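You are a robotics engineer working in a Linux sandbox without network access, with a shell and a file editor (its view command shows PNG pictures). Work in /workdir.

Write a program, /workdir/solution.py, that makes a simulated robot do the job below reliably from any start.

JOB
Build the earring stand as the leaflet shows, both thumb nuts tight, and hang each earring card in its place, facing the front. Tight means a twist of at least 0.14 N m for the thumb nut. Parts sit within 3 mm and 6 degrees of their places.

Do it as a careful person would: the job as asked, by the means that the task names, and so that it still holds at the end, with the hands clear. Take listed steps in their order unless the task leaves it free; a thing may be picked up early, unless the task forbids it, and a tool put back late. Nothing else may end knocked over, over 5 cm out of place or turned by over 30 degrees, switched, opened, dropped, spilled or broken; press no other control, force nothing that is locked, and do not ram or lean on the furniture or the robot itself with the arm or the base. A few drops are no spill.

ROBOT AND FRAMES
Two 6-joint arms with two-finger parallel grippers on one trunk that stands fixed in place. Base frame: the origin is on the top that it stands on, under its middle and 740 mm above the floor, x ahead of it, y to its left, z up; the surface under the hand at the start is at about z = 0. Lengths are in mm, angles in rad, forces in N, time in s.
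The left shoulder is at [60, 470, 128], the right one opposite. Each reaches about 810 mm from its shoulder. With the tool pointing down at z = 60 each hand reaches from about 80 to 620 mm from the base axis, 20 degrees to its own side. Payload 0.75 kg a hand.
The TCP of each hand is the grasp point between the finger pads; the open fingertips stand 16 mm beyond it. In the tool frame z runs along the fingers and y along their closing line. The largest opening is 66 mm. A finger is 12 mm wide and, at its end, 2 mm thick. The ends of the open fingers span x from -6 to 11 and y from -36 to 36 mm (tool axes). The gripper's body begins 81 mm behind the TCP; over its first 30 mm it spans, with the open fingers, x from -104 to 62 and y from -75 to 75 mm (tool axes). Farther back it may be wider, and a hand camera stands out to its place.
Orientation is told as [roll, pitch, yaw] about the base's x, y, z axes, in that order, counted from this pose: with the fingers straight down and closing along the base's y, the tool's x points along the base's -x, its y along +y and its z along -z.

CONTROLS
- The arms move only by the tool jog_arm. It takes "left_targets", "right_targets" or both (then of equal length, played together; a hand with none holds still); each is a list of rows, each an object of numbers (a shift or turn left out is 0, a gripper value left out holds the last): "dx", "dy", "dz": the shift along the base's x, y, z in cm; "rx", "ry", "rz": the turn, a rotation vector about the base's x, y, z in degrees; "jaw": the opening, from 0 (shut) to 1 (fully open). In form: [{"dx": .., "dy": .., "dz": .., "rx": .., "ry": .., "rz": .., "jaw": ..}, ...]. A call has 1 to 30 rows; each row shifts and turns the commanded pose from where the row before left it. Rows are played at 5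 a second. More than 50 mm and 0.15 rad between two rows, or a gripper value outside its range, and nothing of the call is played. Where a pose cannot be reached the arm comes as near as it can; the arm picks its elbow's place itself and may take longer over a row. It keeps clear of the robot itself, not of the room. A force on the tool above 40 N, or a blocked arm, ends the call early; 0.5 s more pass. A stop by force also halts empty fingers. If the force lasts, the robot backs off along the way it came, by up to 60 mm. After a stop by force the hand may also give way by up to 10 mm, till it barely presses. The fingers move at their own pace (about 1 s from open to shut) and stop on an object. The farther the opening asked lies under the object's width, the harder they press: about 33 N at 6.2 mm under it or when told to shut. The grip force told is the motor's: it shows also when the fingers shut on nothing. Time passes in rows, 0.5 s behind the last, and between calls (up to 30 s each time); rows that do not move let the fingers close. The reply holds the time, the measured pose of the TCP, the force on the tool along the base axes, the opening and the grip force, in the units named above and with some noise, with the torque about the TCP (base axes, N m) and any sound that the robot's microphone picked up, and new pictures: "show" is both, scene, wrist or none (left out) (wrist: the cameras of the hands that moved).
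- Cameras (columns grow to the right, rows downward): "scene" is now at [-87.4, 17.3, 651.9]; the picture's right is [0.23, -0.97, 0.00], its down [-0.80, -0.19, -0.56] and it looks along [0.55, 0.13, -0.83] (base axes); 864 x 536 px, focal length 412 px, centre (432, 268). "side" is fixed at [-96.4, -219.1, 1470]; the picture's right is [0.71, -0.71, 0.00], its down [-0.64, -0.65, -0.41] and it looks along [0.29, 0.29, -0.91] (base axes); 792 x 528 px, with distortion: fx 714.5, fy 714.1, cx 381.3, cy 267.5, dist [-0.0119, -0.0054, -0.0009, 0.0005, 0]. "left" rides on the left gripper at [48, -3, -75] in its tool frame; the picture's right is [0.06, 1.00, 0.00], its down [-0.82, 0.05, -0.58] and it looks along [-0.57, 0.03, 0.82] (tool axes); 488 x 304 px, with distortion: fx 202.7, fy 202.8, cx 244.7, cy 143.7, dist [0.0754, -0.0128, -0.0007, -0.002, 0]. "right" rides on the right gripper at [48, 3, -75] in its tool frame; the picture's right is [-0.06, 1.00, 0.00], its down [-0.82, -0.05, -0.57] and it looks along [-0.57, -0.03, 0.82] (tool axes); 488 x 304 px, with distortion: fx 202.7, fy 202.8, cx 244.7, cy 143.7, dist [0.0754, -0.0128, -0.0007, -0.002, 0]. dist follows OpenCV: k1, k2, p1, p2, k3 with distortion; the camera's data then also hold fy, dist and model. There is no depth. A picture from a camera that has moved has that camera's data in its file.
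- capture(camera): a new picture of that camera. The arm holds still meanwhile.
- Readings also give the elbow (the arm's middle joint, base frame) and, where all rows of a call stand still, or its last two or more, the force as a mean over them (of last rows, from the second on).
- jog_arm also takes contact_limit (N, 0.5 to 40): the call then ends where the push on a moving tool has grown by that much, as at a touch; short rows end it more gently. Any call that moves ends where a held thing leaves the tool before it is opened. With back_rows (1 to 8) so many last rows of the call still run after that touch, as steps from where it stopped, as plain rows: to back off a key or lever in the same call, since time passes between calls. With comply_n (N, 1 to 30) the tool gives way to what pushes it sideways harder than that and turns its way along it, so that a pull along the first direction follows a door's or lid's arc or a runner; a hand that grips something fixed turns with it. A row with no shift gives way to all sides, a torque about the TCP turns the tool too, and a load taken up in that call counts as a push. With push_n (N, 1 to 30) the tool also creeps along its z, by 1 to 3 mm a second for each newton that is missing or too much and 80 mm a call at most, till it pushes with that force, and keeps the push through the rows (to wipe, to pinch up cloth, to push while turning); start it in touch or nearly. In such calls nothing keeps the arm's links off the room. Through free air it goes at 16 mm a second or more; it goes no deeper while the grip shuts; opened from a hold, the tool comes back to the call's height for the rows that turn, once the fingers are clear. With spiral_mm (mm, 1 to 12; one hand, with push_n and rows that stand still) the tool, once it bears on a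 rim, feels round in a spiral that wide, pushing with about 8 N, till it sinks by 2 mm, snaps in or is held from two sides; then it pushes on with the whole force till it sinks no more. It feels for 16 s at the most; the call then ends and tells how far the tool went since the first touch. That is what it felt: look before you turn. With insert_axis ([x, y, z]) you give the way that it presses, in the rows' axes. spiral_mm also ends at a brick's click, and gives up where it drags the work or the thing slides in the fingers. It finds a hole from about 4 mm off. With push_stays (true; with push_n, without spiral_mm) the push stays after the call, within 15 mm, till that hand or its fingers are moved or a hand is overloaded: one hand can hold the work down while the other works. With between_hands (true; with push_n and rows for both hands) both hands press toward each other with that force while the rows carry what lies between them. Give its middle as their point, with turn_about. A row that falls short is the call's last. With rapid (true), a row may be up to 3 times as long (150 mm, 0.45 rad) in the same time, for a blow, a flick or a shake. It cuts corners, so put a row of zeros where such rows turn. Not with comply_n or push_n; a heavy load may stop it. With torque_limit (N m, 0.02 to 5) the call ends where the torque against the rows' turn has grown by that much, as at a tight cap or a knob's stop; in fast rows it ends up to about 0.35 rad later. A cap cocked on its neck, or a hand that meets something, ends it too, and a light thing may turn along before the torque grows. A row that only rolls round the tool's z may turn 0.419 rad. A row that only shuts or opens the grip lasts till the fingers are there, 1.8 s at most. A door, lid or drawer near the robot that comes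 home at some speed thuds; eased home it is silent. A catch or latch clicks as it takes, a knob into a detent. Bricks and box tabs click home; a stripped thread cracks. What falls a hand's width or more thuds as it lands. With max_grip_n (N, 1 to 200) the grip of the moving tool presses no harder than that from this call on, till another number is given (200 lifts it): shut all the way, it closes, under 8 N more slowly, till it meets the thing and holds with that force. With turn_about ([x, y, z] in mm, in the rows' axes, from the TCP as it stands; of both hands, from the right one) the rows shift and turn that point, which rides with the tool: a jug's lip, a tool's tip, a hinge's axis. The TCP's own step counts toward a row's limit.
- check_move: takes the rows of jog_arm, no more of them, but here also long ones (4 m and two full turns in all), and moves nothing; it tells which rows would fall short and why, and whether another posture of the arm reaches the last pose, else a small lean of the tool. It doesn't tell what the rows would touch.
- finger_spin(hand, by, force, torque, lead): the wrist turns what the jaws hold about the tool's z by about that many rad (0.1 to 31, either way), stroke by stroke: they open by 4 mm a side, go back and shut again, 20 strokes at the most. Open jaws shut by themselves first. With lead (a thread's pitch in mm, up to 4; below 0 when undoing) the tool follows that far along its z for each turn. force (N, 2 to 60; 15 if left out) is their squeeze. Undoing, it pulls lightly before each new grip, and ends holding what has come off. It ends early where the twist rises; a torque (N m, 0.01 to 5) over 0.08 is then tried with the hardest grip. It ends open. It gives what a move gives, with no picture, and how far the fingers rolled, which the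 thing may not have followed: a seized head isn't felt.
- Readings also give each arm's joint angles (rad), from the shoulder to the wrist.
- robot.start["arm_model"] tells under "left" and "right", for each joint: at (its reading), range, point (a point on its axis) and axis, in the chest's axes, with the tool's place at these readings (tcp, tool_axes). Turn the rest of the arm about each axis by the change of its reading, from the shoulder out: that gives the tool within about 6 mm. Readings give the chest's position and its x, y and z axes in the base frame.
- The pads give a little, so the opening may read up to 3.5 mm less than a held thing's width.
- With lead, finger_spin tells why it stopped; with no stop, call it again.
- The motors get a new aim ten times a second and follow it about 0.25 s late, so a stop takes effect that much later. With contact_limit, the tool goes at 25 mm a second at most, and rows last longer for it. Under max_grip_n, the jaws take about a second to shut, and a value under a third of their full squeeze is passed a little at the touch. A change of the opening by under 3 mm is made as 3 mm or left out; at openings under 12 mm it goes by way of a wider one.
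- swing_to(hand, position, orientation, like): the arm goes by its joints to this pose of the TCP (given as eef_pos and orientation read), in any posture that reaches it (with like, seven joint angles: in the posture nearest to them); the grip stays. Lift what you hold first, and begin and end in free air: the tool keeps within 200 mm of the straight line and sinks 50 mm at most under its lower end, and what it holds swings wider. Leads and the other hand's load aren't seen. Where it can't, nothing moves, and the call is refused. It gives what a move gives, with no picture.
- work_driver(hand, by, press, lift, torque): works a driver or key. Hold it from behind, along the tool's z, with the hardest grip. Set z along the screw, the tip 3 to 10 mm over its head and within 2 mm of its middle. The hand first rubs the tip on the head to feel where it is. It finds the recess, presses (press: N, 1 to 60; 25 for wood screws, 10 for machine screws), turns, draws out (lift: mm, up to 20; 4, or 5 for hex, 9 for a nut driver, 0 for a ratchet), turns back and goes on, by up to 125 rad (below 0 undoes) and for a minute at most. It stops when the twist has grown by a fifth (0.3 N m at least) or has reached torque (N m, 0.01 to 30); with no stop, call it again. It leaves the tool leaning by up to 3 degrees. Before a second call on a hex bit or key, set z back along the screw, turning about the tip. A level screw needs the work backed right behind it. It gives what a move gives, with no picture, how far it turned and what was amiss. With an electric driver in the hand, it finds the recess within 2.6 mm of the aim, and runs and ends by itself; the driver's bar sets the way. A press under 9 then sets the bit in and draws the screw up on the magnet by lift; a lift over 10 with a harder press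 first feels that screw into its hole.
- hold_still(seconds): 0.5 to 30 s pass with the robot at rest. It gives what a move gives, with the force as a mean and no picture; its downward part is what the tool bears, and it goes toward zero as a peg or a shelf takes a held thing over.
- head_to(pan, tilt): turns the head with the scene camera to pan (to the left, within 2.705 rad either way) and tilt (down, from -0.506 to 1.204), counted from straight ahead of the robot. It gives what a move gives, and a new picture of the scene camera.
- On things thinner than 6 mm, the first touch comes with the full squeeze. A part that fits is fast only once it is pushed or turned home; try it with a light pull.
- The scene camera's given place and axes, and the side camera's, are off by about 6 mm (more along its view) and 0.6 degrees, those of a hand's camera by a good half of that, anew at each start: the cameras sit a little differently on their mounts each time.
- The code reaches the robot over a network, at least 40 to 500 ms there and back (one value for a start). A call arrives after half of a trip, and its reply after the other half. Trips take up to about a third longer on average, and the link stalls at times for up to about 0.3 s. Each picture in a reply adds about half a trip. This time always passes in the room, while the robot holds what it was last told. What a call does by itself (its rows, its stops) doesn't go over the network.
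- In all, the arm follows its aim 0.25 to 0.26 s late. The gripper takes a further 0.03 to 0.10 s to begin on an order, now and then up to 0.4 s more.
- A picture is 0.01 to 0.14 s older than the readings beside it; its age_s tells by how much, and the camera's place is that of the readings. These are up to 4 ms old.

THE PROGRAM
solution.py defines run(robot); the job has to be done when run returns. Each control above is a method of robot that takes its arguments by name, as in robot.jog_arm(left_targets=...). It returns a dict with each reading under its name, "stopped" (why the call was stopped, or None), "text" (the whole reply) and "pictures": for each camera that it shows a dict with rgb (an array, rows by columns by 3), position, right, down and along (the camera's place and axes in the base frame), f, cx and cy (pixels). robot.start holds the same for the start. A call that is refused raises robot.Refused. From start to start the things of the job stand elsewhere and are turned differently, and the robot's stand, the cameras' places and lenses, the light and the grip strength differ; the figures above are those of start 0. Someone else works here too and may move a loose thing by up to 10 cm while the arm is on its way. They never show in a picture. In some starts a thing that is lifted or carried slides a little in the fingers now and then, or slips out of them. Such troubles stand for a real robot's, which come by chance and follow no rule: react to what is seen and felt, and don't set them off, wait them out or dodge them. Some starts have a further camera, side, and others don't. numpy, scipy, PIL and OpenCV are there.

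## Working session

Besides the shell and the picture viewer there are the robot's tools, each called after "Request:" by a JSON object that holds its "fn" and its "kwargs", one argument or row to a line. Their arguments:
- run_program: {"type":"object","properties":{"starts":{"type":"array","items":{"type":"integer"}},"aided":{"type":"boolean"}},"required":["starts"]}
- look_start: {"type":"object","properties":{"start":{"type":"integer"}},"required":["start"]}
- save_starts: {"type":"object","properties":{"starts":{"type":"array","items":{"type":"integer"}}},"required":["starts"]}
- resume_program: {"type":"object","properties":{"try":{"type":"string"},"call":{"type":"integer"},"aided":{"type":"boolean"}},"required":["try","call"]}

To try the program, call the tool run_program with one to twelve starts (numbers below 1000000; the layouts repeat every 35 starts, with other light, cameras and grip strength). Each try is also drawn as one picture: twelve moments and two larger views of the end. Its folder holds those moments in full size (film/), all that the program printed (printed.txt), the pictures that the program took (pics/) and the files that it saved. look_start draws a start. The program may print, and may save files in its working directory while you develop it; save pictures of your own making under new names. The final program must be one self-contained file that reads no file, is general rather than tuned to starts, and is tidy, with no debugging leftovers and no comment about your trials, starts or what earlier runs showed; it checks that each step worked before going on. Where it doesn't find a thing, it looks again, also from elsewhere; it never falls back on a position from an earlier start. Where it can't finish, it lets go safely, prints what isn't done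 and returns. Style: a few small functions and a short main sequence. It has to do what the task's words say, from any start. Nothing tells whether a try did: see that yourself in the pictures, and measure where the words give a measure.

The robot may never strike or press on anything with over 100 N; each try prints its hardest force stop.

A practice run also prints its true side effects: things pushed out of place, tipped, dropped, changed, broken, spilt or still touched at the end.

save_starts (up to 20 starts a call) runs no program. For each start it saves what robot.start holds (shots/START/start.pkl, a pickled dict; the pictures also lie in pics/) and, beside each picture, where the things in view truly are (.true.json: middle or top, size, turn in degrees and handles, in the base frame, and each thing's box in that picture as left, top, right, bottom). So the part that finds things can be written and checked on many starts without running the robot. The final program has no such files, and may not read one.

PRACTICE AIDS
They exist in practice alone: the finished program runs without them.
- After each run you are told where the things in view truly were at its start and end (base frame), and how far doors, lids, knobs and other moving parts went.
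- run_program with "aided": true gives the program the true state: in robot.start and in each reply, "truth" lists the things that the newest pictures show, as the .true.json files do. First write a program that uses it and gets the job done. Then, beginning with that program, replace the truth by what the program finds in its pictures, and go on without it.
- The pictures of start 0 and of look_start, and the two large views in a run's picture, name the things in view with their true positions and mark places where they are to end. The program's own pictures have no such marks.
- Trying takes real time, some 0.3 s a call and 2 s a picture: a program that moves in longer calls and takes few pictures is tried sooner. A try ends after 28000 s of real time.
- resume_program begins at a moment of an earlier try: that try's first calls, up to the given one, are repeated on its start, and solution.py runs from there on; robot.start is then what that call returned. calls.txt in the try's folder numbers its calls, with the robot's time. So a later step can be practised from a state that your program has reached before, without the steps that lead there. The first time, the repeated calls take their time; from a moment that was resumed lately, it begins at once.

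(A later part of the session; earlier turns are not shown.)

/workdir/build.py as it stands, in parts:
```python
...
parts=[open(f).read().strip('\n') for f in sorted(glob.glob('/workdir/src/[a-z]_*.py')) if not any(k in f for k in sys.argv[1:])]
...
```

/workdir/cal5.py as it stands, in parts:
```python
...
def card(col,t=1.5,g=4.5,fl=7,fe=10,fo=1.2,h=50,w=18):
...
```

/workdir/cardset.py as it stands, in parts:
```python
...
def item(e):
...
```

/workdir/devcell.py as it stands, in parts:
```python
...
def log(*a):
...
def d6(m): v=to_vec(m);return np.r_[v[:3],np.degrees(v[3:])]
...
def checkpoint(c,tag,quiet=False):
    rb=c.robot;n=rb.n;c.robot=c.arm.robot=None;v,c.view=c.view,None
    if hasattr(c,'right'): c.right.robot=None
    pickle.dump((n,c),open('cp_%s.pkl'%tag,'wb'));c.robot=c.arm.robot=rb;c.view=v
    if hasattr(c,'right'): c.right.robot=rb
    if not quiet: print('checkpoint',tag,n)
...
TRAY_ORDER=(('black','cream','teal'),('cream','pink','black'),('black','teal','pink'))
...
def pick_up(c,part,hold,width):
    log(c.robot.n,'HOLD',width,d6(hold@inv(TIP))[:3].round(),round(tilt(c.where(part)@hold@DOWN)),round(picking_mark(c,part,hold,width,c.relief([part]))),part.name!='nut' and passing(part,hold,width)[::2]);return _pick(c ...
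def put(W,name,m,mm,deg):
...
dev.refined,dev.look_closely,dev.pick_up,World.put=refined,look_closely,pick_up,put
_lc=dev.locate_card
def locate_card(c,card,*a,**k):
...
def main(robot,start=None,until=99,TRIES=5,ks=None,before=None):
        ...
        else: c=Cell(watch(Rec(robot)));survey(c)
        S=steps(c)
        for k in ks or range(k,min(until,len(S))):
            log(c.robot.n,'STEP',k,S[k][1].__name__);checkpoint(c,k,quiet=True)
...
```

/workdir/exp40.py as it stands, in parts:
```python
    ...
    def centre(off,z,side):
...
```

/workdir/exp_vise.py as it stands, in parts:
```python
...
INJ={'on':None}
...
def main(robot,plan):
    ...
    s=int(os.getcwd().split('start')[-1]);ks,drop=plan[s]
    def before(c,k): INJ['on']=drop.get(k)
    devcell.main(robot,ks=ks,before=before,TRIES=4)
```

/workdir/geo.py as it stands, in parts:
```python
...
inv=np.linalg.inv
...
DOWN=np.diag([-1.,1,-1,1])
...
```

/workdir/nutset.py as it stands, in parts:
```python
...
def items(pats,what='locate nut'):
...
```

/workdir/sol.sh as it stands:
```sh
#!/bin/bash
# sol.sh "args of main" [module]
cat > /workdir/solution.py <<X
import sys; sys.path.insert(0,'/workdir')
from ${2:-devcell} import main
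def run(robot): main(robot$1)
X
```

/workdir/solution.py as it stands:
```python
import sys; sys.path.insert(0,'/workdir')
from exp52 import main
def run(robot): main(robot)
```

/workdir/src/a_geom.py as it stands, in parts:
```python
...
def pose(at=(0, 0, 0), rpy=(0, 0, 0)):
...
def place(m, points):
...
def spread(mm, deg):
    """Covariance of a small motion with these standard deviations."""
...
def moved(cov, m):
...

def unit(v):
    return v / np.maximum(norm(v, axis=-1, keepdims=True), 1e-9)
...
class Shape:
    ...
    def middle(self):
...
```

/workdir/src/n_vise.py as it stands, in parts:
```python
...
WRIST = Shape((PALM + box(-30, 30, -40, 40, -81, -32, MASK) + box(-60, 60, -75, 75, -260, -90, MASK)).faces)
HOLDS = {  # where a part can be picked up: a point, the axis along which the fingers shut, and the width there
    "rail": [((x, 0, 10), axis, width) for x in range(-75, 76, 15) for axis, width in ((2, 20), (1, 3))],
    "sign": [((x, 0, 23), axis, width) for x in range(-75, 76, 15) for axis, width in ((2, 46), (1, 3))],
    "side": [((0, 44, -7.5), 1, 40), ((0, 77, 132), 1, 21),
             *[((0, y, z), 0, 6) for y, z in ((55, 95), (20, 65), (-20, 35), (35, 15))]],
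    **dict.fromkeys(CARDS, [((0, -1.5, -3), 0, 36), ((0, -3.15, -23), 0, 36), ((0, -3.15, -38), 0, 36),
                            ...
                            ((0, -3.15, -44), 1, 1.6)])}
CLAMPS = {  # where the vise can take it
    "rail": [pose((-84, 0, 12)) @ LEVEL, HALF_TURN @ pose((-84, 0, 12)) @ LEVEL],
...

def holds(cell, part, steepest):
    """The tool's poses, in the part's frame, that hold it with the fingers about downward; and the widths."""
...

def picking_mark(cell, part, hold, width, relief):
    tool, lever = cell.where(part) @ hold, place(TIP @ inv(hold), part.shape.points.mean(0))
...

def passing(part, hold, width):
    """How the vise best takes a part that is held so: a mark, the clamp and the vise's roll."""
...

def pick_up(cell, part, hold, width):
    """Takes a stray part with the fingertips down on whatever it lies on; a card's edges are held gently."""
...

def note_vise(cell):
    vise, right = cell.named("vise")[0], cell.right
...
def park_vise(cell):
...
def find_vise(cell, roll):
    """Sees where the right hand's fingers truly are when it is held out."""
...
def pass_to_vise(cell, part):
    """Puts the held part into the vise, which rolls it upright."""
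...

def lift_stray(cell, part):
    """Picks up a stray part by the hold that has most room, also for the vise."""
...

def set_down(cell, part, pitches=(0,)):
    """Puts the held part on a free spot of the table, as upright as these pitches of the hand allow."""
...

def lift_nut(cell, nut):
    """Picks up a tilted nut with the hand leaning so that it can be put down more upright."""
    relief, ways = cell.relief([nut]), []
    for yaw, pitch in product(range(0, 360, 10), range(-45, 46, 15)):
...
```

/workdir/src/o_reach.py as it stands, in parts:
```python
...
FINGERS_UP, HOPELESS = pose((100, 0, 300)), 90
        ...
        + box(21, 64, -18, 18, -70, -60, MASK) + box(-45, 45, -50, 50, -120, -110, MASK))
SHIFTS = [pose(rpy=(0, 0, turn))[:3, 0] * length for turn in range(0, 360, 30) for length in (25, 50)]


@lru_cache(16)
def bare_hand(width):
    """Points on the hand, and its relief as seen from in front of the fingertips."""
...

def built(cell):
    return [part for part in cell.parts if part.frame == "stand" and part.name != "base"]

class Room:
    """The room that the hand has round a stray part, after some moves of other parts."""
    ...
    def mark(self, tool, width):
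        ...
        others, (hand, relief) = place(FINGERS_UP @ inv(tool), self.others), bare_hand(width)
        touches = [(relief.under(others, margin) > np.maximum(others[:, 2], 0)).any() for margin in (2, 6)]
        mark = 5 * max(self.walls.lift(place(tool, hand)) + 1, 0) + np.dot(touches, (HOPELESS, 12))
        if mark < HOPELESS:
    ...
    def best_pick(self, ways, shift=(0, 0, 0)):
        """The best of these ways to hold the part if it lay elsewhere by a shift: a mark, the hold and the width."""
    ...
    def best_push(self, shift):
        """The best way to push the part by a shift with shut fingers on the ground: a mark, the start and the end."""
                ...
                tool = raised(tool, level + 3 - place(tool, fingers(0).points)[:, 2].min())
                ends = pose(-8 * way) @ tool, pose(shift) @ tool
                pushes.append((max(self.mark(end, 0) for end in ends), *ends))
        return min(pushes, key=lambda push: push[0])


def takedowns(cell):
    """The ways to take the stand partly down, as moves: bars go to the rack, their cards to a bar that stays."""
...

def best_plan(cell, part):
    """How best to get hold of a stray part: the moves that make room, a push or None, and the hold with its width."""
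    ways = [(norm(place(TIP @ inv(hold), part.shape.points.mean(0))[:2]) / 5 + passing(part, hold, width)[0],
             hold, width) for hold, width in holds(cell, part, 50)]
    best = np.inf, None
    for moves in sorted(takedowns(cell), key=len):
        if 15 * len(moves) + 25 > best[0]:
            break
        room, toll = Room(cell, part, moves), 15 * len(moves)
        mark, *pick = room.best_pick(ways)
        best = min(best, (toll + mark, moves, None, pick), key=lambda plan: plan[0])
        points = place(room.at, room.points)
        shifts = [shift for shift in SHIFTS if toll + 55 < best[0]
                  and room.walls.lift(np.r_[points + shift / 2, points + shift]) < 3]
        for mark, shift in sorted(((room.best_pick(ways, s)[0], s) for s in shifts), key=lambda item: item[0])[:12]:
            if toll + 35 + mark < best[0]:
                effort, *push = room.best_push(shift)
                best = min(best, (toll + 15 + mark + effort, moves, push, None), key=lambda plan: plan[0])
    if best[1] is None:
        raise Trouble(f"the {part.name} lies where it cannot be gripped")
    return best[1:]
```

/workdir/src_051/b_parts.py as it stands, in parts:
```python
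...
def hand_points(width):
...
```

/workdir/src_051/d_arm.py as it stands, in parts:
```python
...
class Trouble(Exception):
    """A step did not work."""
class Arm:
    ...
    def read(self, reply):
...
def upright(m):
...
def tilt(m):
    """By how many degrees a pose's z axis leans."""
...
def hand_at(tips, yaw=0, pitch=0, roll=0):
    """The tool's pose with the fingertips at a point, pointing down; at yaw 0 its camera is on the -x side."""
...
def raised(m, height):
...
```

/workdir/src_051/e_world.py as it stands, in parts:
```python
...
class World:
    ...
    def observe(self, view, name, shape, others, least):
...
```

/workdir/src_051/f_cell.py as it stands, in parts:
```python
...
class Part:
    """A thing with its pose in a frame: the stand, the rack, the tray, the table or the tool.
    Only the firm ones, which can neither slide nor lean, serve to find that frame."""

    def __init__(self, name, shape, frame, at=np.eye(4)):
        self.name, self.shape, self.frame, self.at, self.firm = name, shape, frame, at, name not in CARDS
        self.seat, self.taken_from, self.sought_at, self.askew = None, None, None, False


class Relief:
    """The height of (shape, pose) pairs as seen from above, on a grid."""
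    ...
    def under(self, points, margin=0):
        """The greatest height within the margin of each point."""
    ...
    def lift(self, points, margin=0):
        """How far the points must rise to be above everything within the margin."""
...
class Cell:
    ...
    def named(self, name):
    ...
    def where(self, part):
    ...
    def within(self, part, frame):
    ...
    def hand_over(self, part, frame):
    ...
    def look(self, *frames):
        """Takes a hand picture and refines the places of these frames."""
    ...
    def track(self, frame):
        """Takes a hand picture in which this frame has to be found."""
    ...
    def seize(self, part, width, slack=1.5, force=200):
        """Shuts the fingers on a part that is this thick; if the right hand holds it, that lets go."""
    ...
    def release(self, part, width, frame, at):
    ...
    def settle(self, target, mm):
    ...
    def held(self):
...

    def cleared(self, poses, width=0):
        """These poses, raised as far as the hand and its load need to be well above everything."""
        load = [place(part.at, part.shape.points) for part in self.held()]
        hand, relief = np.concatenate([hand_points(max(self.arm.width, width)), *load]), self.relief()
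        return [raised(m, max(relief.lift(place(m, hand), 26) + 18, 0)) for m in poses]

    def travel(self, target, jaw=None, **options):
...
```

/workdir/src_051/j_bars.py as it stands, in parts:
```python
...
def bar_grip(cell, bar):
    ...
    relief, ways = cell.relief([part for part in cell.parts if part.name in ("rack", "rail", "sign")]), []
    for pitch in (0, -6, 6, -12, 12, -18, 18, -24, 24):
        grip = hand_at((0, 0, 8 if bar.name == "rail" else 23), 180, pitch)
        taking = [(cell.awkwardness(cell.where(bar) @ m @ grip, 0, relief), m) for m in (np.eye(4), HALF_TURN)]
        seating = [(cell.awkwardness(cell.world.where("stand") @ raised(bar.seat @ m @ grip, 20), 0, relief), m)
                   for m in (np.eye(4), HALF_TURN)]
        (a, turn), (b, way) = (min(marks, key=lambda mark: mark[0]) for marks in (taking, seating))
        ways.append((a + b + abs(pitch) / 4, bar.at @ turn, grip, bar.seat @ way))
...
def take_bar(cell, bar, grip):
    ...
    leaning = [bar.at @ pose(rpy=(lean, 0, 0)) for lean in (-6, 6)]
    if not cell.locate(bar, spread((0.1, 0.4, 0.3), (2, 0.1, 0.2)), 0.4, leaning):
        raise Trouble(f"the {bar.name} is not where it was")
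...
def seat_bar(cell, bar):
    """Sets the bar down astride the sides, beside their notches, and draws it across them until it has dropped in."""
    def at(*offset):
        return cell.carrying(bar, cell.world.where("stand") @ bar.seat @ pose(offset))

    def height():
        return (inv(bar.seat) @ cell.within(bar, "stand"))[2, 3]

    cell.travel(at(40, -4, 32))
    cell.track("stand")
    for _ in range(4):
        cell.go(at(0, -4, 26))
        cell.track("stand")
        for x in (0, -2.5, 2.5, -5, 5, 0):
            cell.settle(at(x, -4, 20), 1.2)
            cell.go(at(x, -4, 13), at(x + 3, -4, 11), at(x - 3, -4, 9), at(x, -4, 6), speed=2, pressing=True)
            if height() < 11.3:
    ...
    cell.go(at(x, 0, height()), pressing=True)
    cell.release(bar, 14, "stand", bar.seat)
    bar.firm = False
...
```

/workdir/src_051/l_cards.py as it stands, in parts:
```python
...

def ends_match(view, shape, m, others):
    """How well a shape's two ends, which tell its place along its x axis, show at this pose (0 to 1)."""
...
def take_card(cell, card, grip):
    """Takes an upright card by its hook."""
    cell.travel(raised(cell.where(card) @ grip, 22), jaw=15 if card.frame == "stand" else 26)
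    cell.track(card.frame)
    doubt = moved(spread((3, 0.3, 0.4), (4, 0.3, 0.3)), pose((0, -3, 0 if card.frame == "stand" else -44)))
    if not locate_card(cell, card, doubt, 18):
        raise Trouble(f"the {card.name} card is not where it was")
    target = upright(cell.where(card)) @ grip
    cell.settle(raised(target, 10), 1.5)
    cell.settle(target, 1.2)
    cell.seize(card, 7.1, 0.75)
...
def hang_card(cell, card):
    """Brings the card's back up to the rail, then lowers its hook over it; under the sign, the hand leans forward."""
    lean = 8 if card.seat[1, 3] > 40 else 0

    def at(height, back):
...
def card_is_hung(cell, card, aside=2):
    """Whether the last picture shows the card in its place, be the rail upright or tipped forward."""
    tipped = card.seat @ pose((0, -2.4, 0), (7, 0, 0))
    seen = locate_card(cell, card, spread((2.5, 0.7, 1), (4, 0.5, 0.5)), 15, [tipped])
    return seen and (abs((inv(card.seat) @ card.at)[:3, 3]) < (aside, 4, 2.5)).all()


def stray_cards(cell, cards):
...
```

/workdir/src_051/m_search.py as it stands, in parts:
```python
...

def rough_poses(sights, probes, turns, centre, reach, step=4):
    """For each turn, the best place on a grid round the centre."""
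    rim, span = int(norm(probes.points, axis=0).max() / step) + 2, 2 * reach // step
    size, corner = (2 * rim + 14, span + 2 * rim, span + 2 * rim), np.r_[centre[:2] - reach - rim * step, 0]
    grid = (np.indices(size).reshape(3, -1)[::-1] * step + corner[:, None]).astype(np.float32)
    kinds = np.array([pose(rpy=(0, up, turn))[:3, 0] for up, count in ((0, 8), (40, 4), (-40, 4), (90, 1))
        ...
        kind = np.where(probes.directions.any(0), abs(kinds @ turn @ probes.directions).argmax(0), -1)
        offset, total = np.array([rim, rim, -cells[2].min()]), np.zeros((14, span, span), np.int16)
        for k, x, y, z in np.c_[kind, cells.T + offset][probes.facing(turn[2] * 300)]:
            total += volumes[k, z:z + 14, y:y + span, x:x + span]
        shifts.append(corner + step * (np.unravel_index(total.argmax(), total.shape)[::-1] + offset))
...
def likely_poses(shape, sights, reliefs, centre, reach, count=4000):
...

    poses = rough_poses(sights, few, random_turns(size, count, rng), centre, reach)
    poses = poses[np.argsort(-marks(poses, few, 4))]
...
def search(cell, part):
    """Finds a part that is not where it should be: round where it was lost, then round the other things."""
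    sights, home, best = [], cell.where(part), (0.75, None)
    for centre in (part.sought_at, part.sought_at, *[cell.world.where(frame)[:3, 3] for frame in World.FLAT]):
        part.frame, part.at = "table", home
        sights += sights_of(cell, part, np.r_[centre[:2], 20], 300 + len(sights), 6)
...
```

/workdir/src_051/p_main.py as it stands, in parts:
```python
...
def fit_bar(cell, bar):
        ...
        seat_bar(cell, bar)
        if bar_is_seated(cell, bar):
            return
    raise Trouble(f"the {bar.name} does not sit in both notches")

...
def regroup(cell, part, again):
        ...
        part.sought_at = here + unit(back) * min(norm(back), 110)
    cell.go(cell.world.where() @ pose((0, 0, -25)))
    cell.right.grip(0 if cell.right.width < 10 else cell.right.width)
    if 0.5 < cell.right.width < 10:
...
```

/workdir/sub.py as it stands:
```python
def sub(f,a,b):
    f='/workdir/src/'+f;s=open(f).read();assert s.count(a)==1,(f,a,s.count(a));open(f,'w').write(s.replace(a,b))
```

```bash
cd /workdir; cp -r src src_052; cat sub.py; cat > /tmp/e1.py <<'X'
import sys; sys.path.insert(0,'/workdir')
from sub import sub
sub('f_cell.py','''    Only the firm ones, which can neither slide nor lean, serve to find that frame."""
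''','''    Only the firm ones, which can neither slide nor lean, serve to find that frame.
    Its seat is the pose in its home frame that it has to get to; its slot is where it stood at first."""
''')
sub('f_cell.py','''        self.seat, self.taken_from, self.sought_at, self.askew = None, None, None, False
''','''        self.home, self.seat, self.slot = "stand", None, at
        self.taken_from, self.sought_at, self.askew, self.made_way = None, None, False, []
''')
sub('f_cell.py','''    def cleared(self, poses, width=0):
        """These poses, raised as far as the hand and its load need to be well above everything."""
        load = [place(part.at, part.shape.points) for part in self.held()]
        hand, relief = np.concatenate([hand_points(max(self.arm.width, width)), *load]), self.relief()
        return [raised(m, max(relief.lift(place(m, hand), 26) + 18, 0)) for m in poses]
''','''    def built(self):
        return [part for part in self.parts if part.frame == "stand" and part.name != "base"]

    def laden_hand(self, width):
        return np.concatenate([hand_points(width), *[place(part.at, part.shape.points) for part in self.held()]])

    def cleared(self, poses, width=0):
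        """These poses, raised as far as the hand and its load need to be well above everything."""
        hand, relief = self.laden_hand(max(self.arm.width, width)), self.relief()
        return [raised(m, max(relief.lift(place(m, hand), 26) + 18, 0)) for m in poses]

    def backed(self, tool, least, width):
        """The nearest pose behind this one from which the hand and its load can go straight up past the stand."""
        hand, relief = self.laden_hand(width), Relief([(part.shape, self.where(part)) for part in self.built()])
        poses = [tool @ pose((0, 0, -back)) for back in range(least, 170, 5)]
        return next((m for m in poses if relief.lift(place(m, hand), 2) < 4), poses[-1])
''')
# bars
sub('j_bars.py','''    for pitch in (0, -6, 6, -12, 12, -18, 18, -24, 24):
        grip = hand_at((0, 0, 8 if bar.name == "rail" else 23), 180, pitch)
        taking = [(cell.awkwardness(cell.where(bar) @ m @ grip, 0, relief), m) for m in (np.eye(4), HALF_TURN)]
        seating = [(cell.awkwardness(cell.world.where("stand") @ raised(bar.seat @ m @ grip, 20), 0, relief), m)
                   for m in (np.eye(4), HALF_TURN)]
''','''    height = 23 if bar.name == "sign" else 13 if cell.named("sign")[0].frame == "stand" else 8
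    for pitch in (0, -6, 6, -12, 12, -18, 18, -24, 24):
        grip, seat = hand_at((0, 0, height), 180, pitch), raised(cell.world.where(bar.home) @ bar.seat, 28 - height)
        taking, seating = ([(cell.awkwardness(end @ m @ grip, 0, relief), m) for m in (np.eye(4), HALF_TURN)]
                           for end in (cell.where(bar), seat if height == 8 else raised(seat, height - 28)))
''')
X
grep -n "raised(bar.seat @ m @ grip, 20)" -B6 -A6 src/j_bars.py | head -30
```

```text
def sub(f,a,b):
    f='/workdir/src/'+f;s=open(f).read();assert s.count(a)==1,(f,a,s.count(a));open(f,'w').write(s.replace(a,b))
14-def bar_grip(cell, bar):
15-    """The easiest way to take a bar by its middle and seat it: its pose, the grip and its place, either way round."""
16-    relief, ways = cell.relief([part for part in cell.parts if part.name in ("rack", "rail", "sign")]), []
17-    for pitch in (0, -6, 6, -12, 12, -18, 18, -24, 24):
18-        grip = hand_at((0, 0, 8 if bar.name == "rail" else 23), 180, pitch)
19-        taking = [(cell.awkwardness(cell.where(bar) @ m @ grip, 0, relief), m) for m in (np.eye(4), HALF_TURN)]
20:        seating = [(cell.awkwardness(cell.world.where("stand") @ raised(bar.seat @ m @ grip, 20), 0, relief), m)
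21-                   for m in (np.eye(4), HALF_TURN)]
22-        (a, turn), (b, way) = (min(marks, key=lambda mark: mark[0]) for marks in (taking, seating))
23-        ways.append((a + b + abs(pitch) / 4, bar.at @ turn, grip, bar.seat @ way))
24-    return min(ways, key=lambda way: way[0])[1:]
25-
26-
```

```bash
cd /workdir; python3 - <<'X'
s=open('/tmp/e1.py').read()
open('/tmp/e1.py','w').write(s[:s.index('# bars')])
X
python3 /tmp/e1.py; cat > /tmp/e2.py <<'X'
import sys; sys.path.insert(0,'/workdir')
from sub import sub
sub('j_bars.py','''    relief, ways = cell.relief([part for part in cell.parts if part.name in ("rack", "rail", "sign")]), []
    for pitch in (0, -6, 6, -12, 12, -18, 18, -24, 24):
        grip = hand_at((0, 0, 8 if bar.name == "rail" else 23), 180, pitch)
        taking = [(cell.awkwardness(cell.where(bar) @ m @ grip, 0, relief), m) for m in (np.eye(4), HALF_TURN)]
        seating = [(cell.awkwardness(cell.world.where("stand") @ raised(bar.seat @ m @ grip, 20), 0, relief), m)
                   for m in (np.eye(4), HALF_TURN)]
''','''    relief = cell.relief([bar, *[part for part in cell.parts if part.frame == "rack" or part.name == "rail"]])
    height = 23 if bar.name == "sign" else 13 if cell.named("sign")[0].frame == "stand" else 8
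    seat, ways = cell.world.where(bar.home) @ bar.seat, []
    for pitch in (0, -6, 6, -12, 12, -18, 18, -24, 24):
        grip = hand_at((0, 0, height), 180, pitch)
        taking = [(cell.awkwardness(cell.where(bar) @ m @ grip, 0, relief), m) for m in (np.eye(4), HALF_TURN)]
        seating = [(max(cell.awkwardness(raised(seat @ m @ grip, z), 0, relief) for z in (0, 20)), m)
                   for m in (np.eye(4), HALF_TURN)]
''')
sub('j_bars.py','''spread((0.1, 0.4, 0.3), (2, 0.1, 0.2)), 0.4, leaning)''','''spread((0.1 if bar.firm else 2, 0.4, 0.3), (2, 0.1, 0.2)), 0.4, leaning)''')
sub('j_bars.py','''    """Sets the bar down astride the sides, beside their notches, and draws it across them until it has dropped in."""
    def at(*offset):
        return cell.carrying(bar, cell.world.where("stand") @ bar.seat @ pose(offset))

    def height():
        return (inv(bar.seat) @ cell.within(bar, "stand"))[2, 3]

    cell.travel(at(40, -4, 32))
    cell.track("stand")
    for _ in range(4):
        cell.go(at(0, -4, 26))
        cell.track("stand")
''','''    """Sets the bar down beside its two notches and draws it across them until it has dropped in."""
    def at(*offset):
        return cell.carrying(bar, cell.world.where(bar.home) @ bar.seat @ pose(offset))

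    def height():
        return (inv(bar.seat) @ cell.within(bar, bar.home))[2, 3]

    cell.travel(at(40, -4, 32))
    cell.track(bar.home)
    for _ in range(4):
        cell.go(at(0, -4, 26))
        cell.track(bar.home)
''')
sub('j_bars.py','''cell.release(bar, 14, "stand", bar.seat)''','''cell.release(bar, 14, bar.home, bar.seat)''')
sub('p_main.py','''        if bar_is_seated(cell, bar):
            return
    raise''','''        if bar.home == "rack" or bar_is_seated(cell, bar):
            return
    raise''')
# cards
sub('l_cards.py','''def ends_match(''','''def lean_at(m):
    """By how many degrees the hand leans at a card with this pose on the stand, to keep off the sign."""
    return 8 * m[0, 0] * (130 < m[2, 3] < 150)


def sway_at(m):
    """How far a card at this height can be carried forward or back when its bar tips; 0 if it is on no bar."""
    return 0 if not 70 < m[2, 3] < 215 else 2.4 if m[2, 3] < 170 else 5.5


def ends_match(''')
sub('l_cards.py','''    """Takes an upright card by its hook."""
    cell.travel(raised(cell.where(card) @ grip, 22), jaw=15 if card.frame == "stand" else 26)
    cell.track(card.frame)
    doubt = moved(spread((3, 0.3, 0.4), (4, 0.3, 0.3)), pose((0, -3, 0 if card.frame == "stand" else -44)))
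    if not locate_card(cell, card, doubt, 18):
        raise Trouble(f"the {card.name} card is not where it was")
    target = upright(cell.where(card)) @ grip
''','''    """Takes an upright card by its hook."""
    sway, lean = sway_at(cell.where(card)), pose(rpy=(lean_at(cell.within(card, "stand")), 0, 0))
    cell.travel(raised(cell.where(card) @ lean @ grip, 22), jaw=15 if sway else 26)
    cell.track(card.frame)
    doubt = moved(spread((3, max(sway / 2, 0.3), 0.4), (4, 0.3, 0.3)), pose((0, -3, 0 if sway else -44)))
    if not locate_card(cell, card, doubt, 18):
        raise Trouble(f"the {card.name} card is not where it was")
    target = upright(cell.where(card)) @ lean @ grip
''')
sub('l_cards.py','''    """Brings the card's back up to the rail, then lowers its hook over it; under the sign, the hand leans forward."""
    lean = 8 if card.seat[1, 3] > 40 else 0
''','''    """Brings the card's back up to the rail, then lowers its hook over it."""
    lean = lean_at(card.seat)
''')
sub('l_cards.py','''    for _ in range(4):
        cell.track("stand")
        locate_card(cell, card, spread((1.5, 0.4, 1.2), (0.7, 2, 0.7)), 9)
        cell.settle(at(15, -3), 1.2)
        cell.go(at(13, 0.5), at(1, 0.5), speed=4, pressing=True)
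''','''    for back in 0.5 + sway_at(card.seat) * np.array([0, 0.5, 1, 0]):
        cell.track("stand")
        locate_card(cell, card, spread((1.5, 0.4, 1.2), (0.7, 2, 0.7)), 9)
        cell.settle(at(15, -3), 1.2)
        cell.go(at(13, back), at(1, back), speed=4, pressing=True)
''')
sub('l_cards.py','''    """Whether the last picture shows the card in its place, be the rail upright or tipped forward."""
    tipped = card.seat @ pose((0, -2.4, 0), (7, 0, 0))
    seen = locate_card(cell, card, spread((2.5, 0.7, 1), (4, 0.5, 0.5)), 15, [tipped])
    return seen and (abs((inv(card.seat) @ card.at)[:3, 3]) < (aside, 4, 2.5)).all()
''','''    """Whether the last picture shows the card in its place, be the rail upright or tipped forward."""
    sway = sway_at(card.seat)
    tipped = card.seat @ pose((0, -sway, 0), (7, 0, 0))
    seen = locate_card(cell, card, spread((2.5, 0.3 * sway, 1), (4, 0.5, 0.5)), 15, [tipped])
    return seen and (abs((inv(card.seat) @ card.at)[:3, 3]) < (aside, sway + 1.6, 2.5)).all()
''')
# search
sub('m_search.py','''def rough_poses(sights, probes, turns, centre, reach, step=4):
    """For each turn, the best place on a grid round the centre."""
    rim, span = int(norm(probes.points, axis=0).max() / step) + 2, 2 * reach // step
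    size, corner = (2 * rim + 14, span + 2 * rim, span + 2 * rim), np.r_[centre[:2] - reach - rim * step, 0]
''','''def rough_poses(sights, probes, turns, relief, centre, reach, step=4):
    """For each turn, the best place on a grid round the centre that is not in mid-air."""
    rim, span = int(norm(probes.points, axis=0).max() / step) + 2, 2 * reach // step
    tops = np.clip(relief.under(centre[:2] - reach + step * np.indices((span, span)).T, rim * step // 2), 52, 200)
    in_air = np.arange(0, tops.max() + 1, step)[:, None, None] > tops
    levels = len(in_air)
    size, corner = (2 * rim + levels, span + 2 * rim, span + 2 * rim), np.r_[centre[:2] - reach - rim * step, 0]
''')
sub('m_search.py','''np.zeros((14, span, span), np.int16)''','''in_air * np.int16(-9999)''')
sub('m_search.py','''volumes[k, z:z + 14, y''','''volumes[k, z:z + levels, y''')
sub('m_search.py','''random_turns(size, count, rng), centre, reach)''','''random_turns(size, count, rng), reliefs[1], centre, reach)''')
X
python3 /tmp/e2.py; python3 - <<'X'
import numpy as np
print((np.array([True,False])*np.int16(-9999)).dtype, np.indices((3,3)).T[0,2], np.__version__)
X
```

```text
int16 [2 0] 2.3.5
```

```bash
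cd /workdir; cat > /tmp/e3.py <<'X'
import sys; sys.path.insert(0,'/workdir')
from sub import sub
sub('m_search.py',', rim * step // 2), 52, 200)',', rim * step), 52, 200)')
s=open('/workdir/src/n_vise.py').read()
def cut(s,a,b): i=s.index(a);j=s.index(b,i) if b else len(s);return s[:i]+s[j:]
s=cut(s,'def picking_mark','def passing')
s=cut(s,'def pick_up','def note_vise')
s=cut(s,'def lift_stray','def set_down')
s=cut(s,'\n\ndef lift_nut',None)
s=cut(s,'def holds(','def passing')
i=s.index('HOLDS = {');j=s.index('CLAMPS = {');HOLDS=s[i:j];s=s[:i]+s[j:]
open('/workdir/src/n_vise.py','w').write(s)
t=open('/workdir/src/o_reach.py').read()
t=cut(t,'def built(cell)','class Room').replace('built(cell)','cell.built()')
t=t.replace('''SHIFTS = [''',HOLDS+'SHIFTS = [')
t=t.replace('''@lru_cache(16)
''','''def holds(cell, part):
    """The ways to hold a part with the fingers about downward: a mark, the tool's pose in its frame and the width."""
    for point, axis, width in HOLDS[part.name]:
        closing = [pose(rpy=(0, 0, -90)), np.eye(4), pose(rpy=(90, 0, 0))][axis]
        for turn, yaw in product(range(0, 360, 15), (0, 180)):
            hold = pose(point) @ closing @ pose(rpy=(0, turn, 0)) @ hand_at((0, 0, 0), yaw)
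            x, y, z = place(TIP @ inv(hold), part.shape.points).T
            at_palm = (z < -70) & (abs(x) < 110)
            at_finger = (z < 0) & (abs(x) < 5 - 0.3 * z) & (abs(abs(y) - width / 2 - 16.5) < 15)
            if tilt(cell.where(part) @ hold @ DOWN) < 50 and not (at_palm | at_finger).any():
                yield np.hypot(x.mean(), y.mean()) / 5 + passing(part, hold, width)[0], hold, width


def nut_holds(cell, nut):
    """The same for a tilted nut; it is best held so that it can be put down more upright."""
    for yaw, pitch in product(range(0, 360, 10), range(-45, 46, 15)):
        hold = inv(cell.where(nut)) @ hand_at(place(cell.where(nut), (0, 0, 8.5)) + (0, 0, 1), yaw, pitch)
        if abs(hold[2, 1]) < 0.12:
            yield 2 * tilt(hold @ DOWN), hold, 21.2


@lru_cache(16)
''')
t=t.replace('''for margin in (2, 6)]''','''for margin in (2, 6, 14)]''').replace('(HOPELESS, 12))','(HOPELESS, 8, 4))')
t=t.replace('''                ends = pose(-8 * way) @ tool, pose(shift) @ tool
                pushes.append((max(self.mark(end, 0) for end in ends), *ends))
''','''                path = [pose(aside) @ tool for aside in np.linspace(-8 * way, shift, 4)]
                if self.mark(path[0], 0) < pushes[-1][0]:
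                    pushes.append(min(pushes[-1], (max(self.mark(m, 0) for m in path), path[0], path[-1]), key=first))
''')
t=t.replace('''        return min(pushes, key=lambda push: push[0])
''','''        return pushes[-1]
''')
i=t.index('def best_plan')
t=t[:i]+'''def best_plan(cell, part):
    """How best to get hold of a stray part: the moves that make room, a push or None, and the hold with its width."""
    ways, best = list((nut_holds if part.name == "nut" else holds)(cell, part)), (np.inf, None)
    least = min((way[0] for way in ways), default=np.inf)
    for moves in sorted(takedowns(cell), key=len):
        toll = 15 * len(moves)
        if toll + least + 15 > best[0]:
            break
        room = Room(cell, part, moves)
        mark, *pick = room.best_pick(ways)
        best, points = min(best, (toll + mark, moves, None, pick), key=first), place(room.at, room.points)
        shifts = [shift for shift in SHIFTS if toll + least + 45 < best[0]
                  and room.walls.lift(np.r_[points + shift / 2, points + shift]) < 3]
        for mark, shift in sorted(((room.best_pick(ways, shift)[0], shift) for shift in shifts), key=first)[:12]:
            if toll + mark + 35 < best[0]:
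                effort, *stroke = room.best_push(shift)
                best = min(best, (toll + mark + 15 + effort, moves, stroke, None), key=first)
    if best[1] is None:
        raise Trouble(f"the {part.name} lies where it cannot be gripped")
    return best[1:]


def approach(cell, part, at, width):
    """Comes along the fingers to just before the pose at(0) near a stray part."""
    cell.travel(cell.backed(at(0), 35, width), jaw=width)
    cell.look("stand")
    cell.go(at(35))
    cell.look()
    if max(cell.observe(frame, 1.5, 0.38) for frame in ("stand", "stray")) < 0.38:
        raise Trouble(f"the {part.name} is not where it was")
    cell.settle(at(14), 1.2)


def pick_up(cell, part, hold, width):
    """Takes a stray part with the fingertips down on whatever it lies on; a card's edges are held gently."""
    def at(back):
        return cell.where(part) @ hold @ pose((0, 0, -back))

    approach(cell, part, at, width + 12)
    cell.go(at(-4), speed=5, pressing=True)
    cell.seize(part, width - 0.7, 2, 8 if part.name in CARDS and width > 20 else 200)
    part.askew, hanging = True, norm(place(TIP @ part.at, part.shape.points)[:, ::2], axis=1).max()
    cell.go(raised(cell.backed(cell.world.where(), 0, width), 15), speed=6) 
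    park_vise(cell)
    cell.go(raised(cell.world.where(), min(hanging, 260 - cell.world.where()[2, 3])), speed=10)


def push(cell, part, start, end):
    """Pushes a stray part by its edge, with the fingertips sliding on the ground."""
    approach(cell, part, lambda back: start @ pose((0, 0, -back)), 0)
    cell.world.put("stray", end @ inv(start) @ cell.where(part), 2, 2)
    part.sought_at = cell.middle(part)
    cell.go(raised(start, -4.5), raised(end, -4.5), speed=4, pressing=True)
    cell.go(end, cell.backed(end, 25, 0), speed=10)


def move(cell, part, home, seat):
    part.home, part.seat = home, seat
    attempt(cell, fit_card if part.name in CARDS else fit_bar, part)


def leave(cell, part):
    """Leaves a stray part lying while others are handled; it has to be sought again after that."""
    cell.hand_over(part, "table")
    part.sought_at = cell.middle(part)


def lift_stray(cell, part):
    """Makes room round a stray part, pushes it into the open or picks it up, whichever is due."""
    moves, stroke, pick = best_plan(cell, part)
    if moves:
        leave(cell, part)
        for other, home, seat in moves:
            part.made_way.append((other, other.home, other.seat))
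            move(cell, other, home, seat)
    elif stroke:
        push(cell, part, *stroke)
    else:
        if part.name != "nut" and not part.made_way and cell.right.width > 10:
            find_vise(cell, passing(part, *pick)[2])
        pick_up(cell, part, *pick)


def rebuild(cell, part):
    """Lays a retrieved part aside and puts back what has made way for it."""
    if part.frame == "tool":
        set_down(cell, part)
    leave(cell, part)
    while part.made_way:
        move(cell, *part.made_way.pop())


def bring_upright(cell, part):
    """Sees to it that a part stands upright where it is thought to be, or is held from above."""
    for _ in range(16):
        if part.sought_at is not None:
            search(cell, part)
        elif part.frame == "stray" and tilt(cell.where(part)) > 12:
            lift_stray(cell, part)
        elif part.made_way:
            rebuild(cell, part)
        elif part.frame != "tool" or not part.askew:
            return
        elif part.name == "nut":
            set_down(cell, part, range(-38, 39))
            look_closely(cell, part, [])
        else:
            pass_to_vise(cell, part)
    raise Trouble(f"the {part.name} does not come upright")
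'''
t=t.replace('''    cell.go(raised(cell.backed(cell.world.where(), 0, width), 15), speed=6) 
''','''    free = cell.backed(cell.world.where(), 0, width)
    cell.go(free, raised(free, 15), speed=6)
''')
open('/workdir/src/o_reach.py','w').write(t)
sub('m_search.py','''    sights, home, best = [], cell.where(part), (0.75, None)
''','''    sights, home, best = [], cell.where(part), (0.75, None)
    part.shape = WHOLE_NUT if part.name == "nut" else part.shape
''')
sub('p_main.py','''    cell.go(cell.world.where() @ pose((0, 0, -25)))
''','''    cell.go(cell.backed(cell.world.where(), 25, cell.arm.width))
''')
sub('a_geom.py','''def unit(v):''','''def first(item):
    return item[0]


def unit(v):''')
X
python3 /tmp/e3.py; grep -c "key=lambda [a-z]*: [a-z]*\[0\])" src/*.py; sed -i -E 's/key=lambda ([a-z]+): \1\[0\]\)/key=first)/g' src/*.py; sed -i -E 's/key=lambda ([a-z]+): \1\[0\], /key=first, /g' src/*.py; grep -n "first" src/*.py | grep -v "key=first" | cut -c1-150
```

```text
src/a_geom.py:0
src/b_parts.py:0
src/c_view.py:1
src/c_wsearch.py:0
src/d_arm.py:0
src/e_world.py:0
src/f_cell.py:1
src/g_survey.py:0
src/h_sides.py:0
src/i_nuts.py:0
src/j_bars.py:2
src/k_tray.py:1
src/l_cards.py:2
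src/m_search.py:3
src/n_vise.py:1
src/o_reach.py:0
src/p_main.py:0
src/a_geom.py:58:def first(item):
src/c_wsearch.py:19:    """Poses of a shape that stands within reach of the centre, by how well its edges match; the best first."""
src/d_arm.py:86:        """At first, and after a stop, the arm is aimed about where it is."""
src/f_cell.py:6:    Its seat is the pose in its home frame that it has to get to; its slot is where it stood at first."""
src/i_nuts.py:44:    """Sets the held nut on its stud, pecking round where it stays on top, and gives it a first turn."""
src/i_nuts.py:45:    (first, last), held = stroke_ends(cell, x), nut.at
src/i_nuts.py:47:    def at(height, dx=0, dy=0, turn=first):
src/i_nuts.py:86:    arm, (first, last), free = cell.arm, stroke_ends(cell, x), []
src/i_nuts.py:87:    while len(free) * (first - last) < 11 * 360:
src/i_nuts.py:88:        start = centre_on_nut(cell, nut, x, first, 2.5)
src/i_nuts.py:91:            if not arm.send(arm.roll(start + np.radians(last - first), 12), torque_limit=0.1):
src/k_tray.py:65:    """Pushes the tray back by its near edge the way it came; the hand leans away from the mast at first."""
src/l_cards.py:3:CARD_ROWS = [("pink", "black", "pink"), ("teal", "cream", "teal"), ("black", "cream", "black")]  # lowest rail first
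```

```bash
cd /workdir; sed -i 's/key=first/key=mark_of/g' src/*.py; python3 - <<'X'
from sub import sub
sub('a_geom.py','''def first(item):
    return item[0]
''','''def mark_of(choice):
    return choice[0]
''')
s=open('devcell.py').read()
a=s.index("    log(c.robot.n,'HOLD'");b=s.index('\n',a)
s=s[:a]+"    log(c.robot.n,'HOLD',width,d6(hold@inv(TIP))[:3].round(),round(tilt(c.where(part)@hold@DOWN)),Room(c,part).mark(c.where(part)@hold,width+12),part.name!='nut' and passing(part,hold,width)[::2]);return _pick(c,part,hold,width)"+s[b:]
s=s.replace("    return c\nTRAY_ORDER","""    if not hasattr(c.parts[0],'home'):
        for p in c.parts: p.home,p.slot,p.made_way='stand',p.at,[]
        for b,x in zip(c.named('rail')+c.named('sign'),(114,88,62,36)): b.slot=pose((x,-8,22),(0,0,90))
    return c
TRAY_ORDER""")
s=s.replace("_lc=dev.locate_card","""_plan,_move=dev.best_plan,dev.move
def best_plan(c,part):
    S=inv(c.world.where('stand'));m=S@c.where(part);t=time.time();checkpoint(c,'plan%d'%c.robot.n,True)
    log(c.robot.n,'PLAN for',part.name,'at',place(m,part.shape.middle).round(),'z',m[:3,2].round(1),'y',m[:3,1].round(1))
    r=moves,stroke,pick=_plan(c,part)
    log(c.robot.n,'PLAN',[(p.name,round(p.at[1,3]),h,s[:3,3].round().tolist()) for p,h,s in moves],stroke and ('push',(S[:3,:3]@(stroke[1]-stroke[0])[:3,3]).round(),round(tilt(stroke[0]@DOWN))),pick and ('pick',pick[1]),'%.0fs'%(time.time()-t));return r
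def move(c,part,home,seat):
    log(c.robot.n,'MOVE',part.name,home,seat[:3,3].round());return _move(c,part,home,seat)
dev.best_plan,dev.move=best_plan,move
_lc=dev.locate_card""")
open('devcell.py','w').write(s)
s=open('exp_vise.py').read()
s=s.replace("    def before(c,k): INJ['on']=drop.get(k)\n","""    def before(c,k):
        if isinstance(drop.get(k),tuple):
            card=c.job[k][2];seat,home=card.seat,(card.frame,card.at);x,y,z=drop[k]
            card.seat=pose((x,y,z));attempt(c,fit_card,card);card.seat=seat;card.frame,card.at=home;card.sought_at=c.middle(card);log(c.robot.n,'HOOKED')
        else: INJ['on']=drop.get(k)
""")
open('exp_vise.py','w').write(s)
s=open('devcell.py').read()
s=s.replace("        S=steps(c)\n","        S=c.job=steps(c)\n").replace("rb=c.robot;n=rb.n;","job=c.__dict__.pop('job',None);rb=c.robot;n=rb.n;").replace("c.robot=c.arm.robot=rb;c.view=v\n","c.robot=c.arm.robot=rb;c.view=v;c.job=job\n")
open('devcell.py','w').write(s)
s=open('t91.py').read()
s=s.replace("    return c\n","    for p in c.parts: p.home,p.made_way='stand',[]\n    return c\n",1)
open('t91.py','w').write(s)
X
grep -n "import" dev.py | head; python3 build.py; python3 names.py; export OMP_NUM_THREADS=1 OPENBLAS_NUM_THREADS=1; (timeout 400 python3 t91.py 1 12 > /tmp/t91a.txt 2>&1 &) ; timeout 400 python3 t91.py 2 12 > /tmp/t91b.txt 2>&1; sleep 15; cat /tmp/t91a.txt /tmp/t91b.txt | cut -c1-170
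```

```text
1:import glob,pickle,sys,os,time
3:from geo import save,tile,grid,lgd,tool,Cam,rectify
undefined set()
unused ['__add__']
2343 lines; long: 0
048:85 16 yaw-92 (10, -24, 207) L pick 36 6s
050:41 15 yaw6 (-58, -9, 189) L push [ 23 -53] 15s
050:41 17 yaw6 (49, 10, 39) NONE 7s
046:61 22 yaw-86 (19, -29, -13)  pick 36 4s
050:10 11 yaw-166 (55, 12, -11) NONE 20s
048:81 15 yaw168 (-44, -30, 131) L pick 50 10s
048:81 9 yaw168 (-51, 54, -2) STM push [10 31] 37s
046:7 20 yaw-88 (-53, -41, 165) L push [ 27 -51] 10s
048:87 20 yaw-92 (-41, -26, 202) L push [ 31 -49] 7s
048:81 11 yaw168 (63, 54, 179) ccSTM pick 50 16s
046:68 16 yaw-99 (-4, -32, 151) L pick 36 4s
048:83 20 yaw105 (-50, -58, 203)  pick 36 1s
Counter({(1, False): 3, (1, True): 3, 'NONE': 2, (0, False): 2, (3, True): 1, (5, False): 1})
050:4 9 yaw-92 (-38, 17, 188) STML pick 50 19s
046:64 15 yaw-172 (-40, -24, 156) L push [ -8 -57] 9s
050:9 15 yaw-90 (-53, 22, 184) ML push [33  0] 18s
046:59 11 yaw-98 (40, 58, -49) ccST pick 50 17s
050:1 10 yaw-87 (-18, 17, 32) ML pick 36 10s
048:85 20 yaw-92 (-49, -47, 206)  pick 36 1s
048:85 20 yaw-92 (-36, -64, 211) L pick 50 6s
048:88 15 yaw-90 (-50, 15, 30) L pick 36 5s
050:2 17 yaw-178 (55, -9, 19) NONE 11s
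048:85 11 yaw-92 (50, 7, 148) L pick 36 6s
046:67 15 yaw-100 (-52, 0, 178) ML push [-11 -31] 22s
048:87 22 yaw-93 (41, -31, 192)  push [-49 -31] 5s
Counter({(1, False): 3, (4, False): 2, (2, True): 2, (1, True): 1, (2, False): 1, (0, False): 1, 'NONE': 1, (0, True): 1})
```

```bash
cd /workdir
python3 - <<'X'
def ks(k): return [0,1]+list(range(4,k+1))
plan={81:9,85:11,41:10,83:15,87:16,88:17,78:15,90:20,92:21,84:9}
P={s:(ks(k),{k:9999}) for s,k in plan.items()}
P[93]=(ks(9),{9:(30,78,194)});P[91]=(ks(10),{10:(-20,14,112)})
open('/tmp/plan','w').write(repr(P))
X
./sol.sh ",$(cat /tmp/plan)" exp_vise; cut -c1-200 solution.py
```

```text
import sys; sys.path.insert(0,'/workdir')
from exp_vise import main
def run(robot): main(robot,{81: ([0, 1, 4, 5, 6, 7, 8, 9], {9: 9999}), 85: ([0, 1, 4, 5, 6, 7, 8, 9, 10, 11], {11: 9999}), 41: ([0, 1, 4, 5, 6, 7, 8, 9, 10], {10: 9999}), 83: ([0, 1, 4, 5, 6, 7, 8, 9,
```

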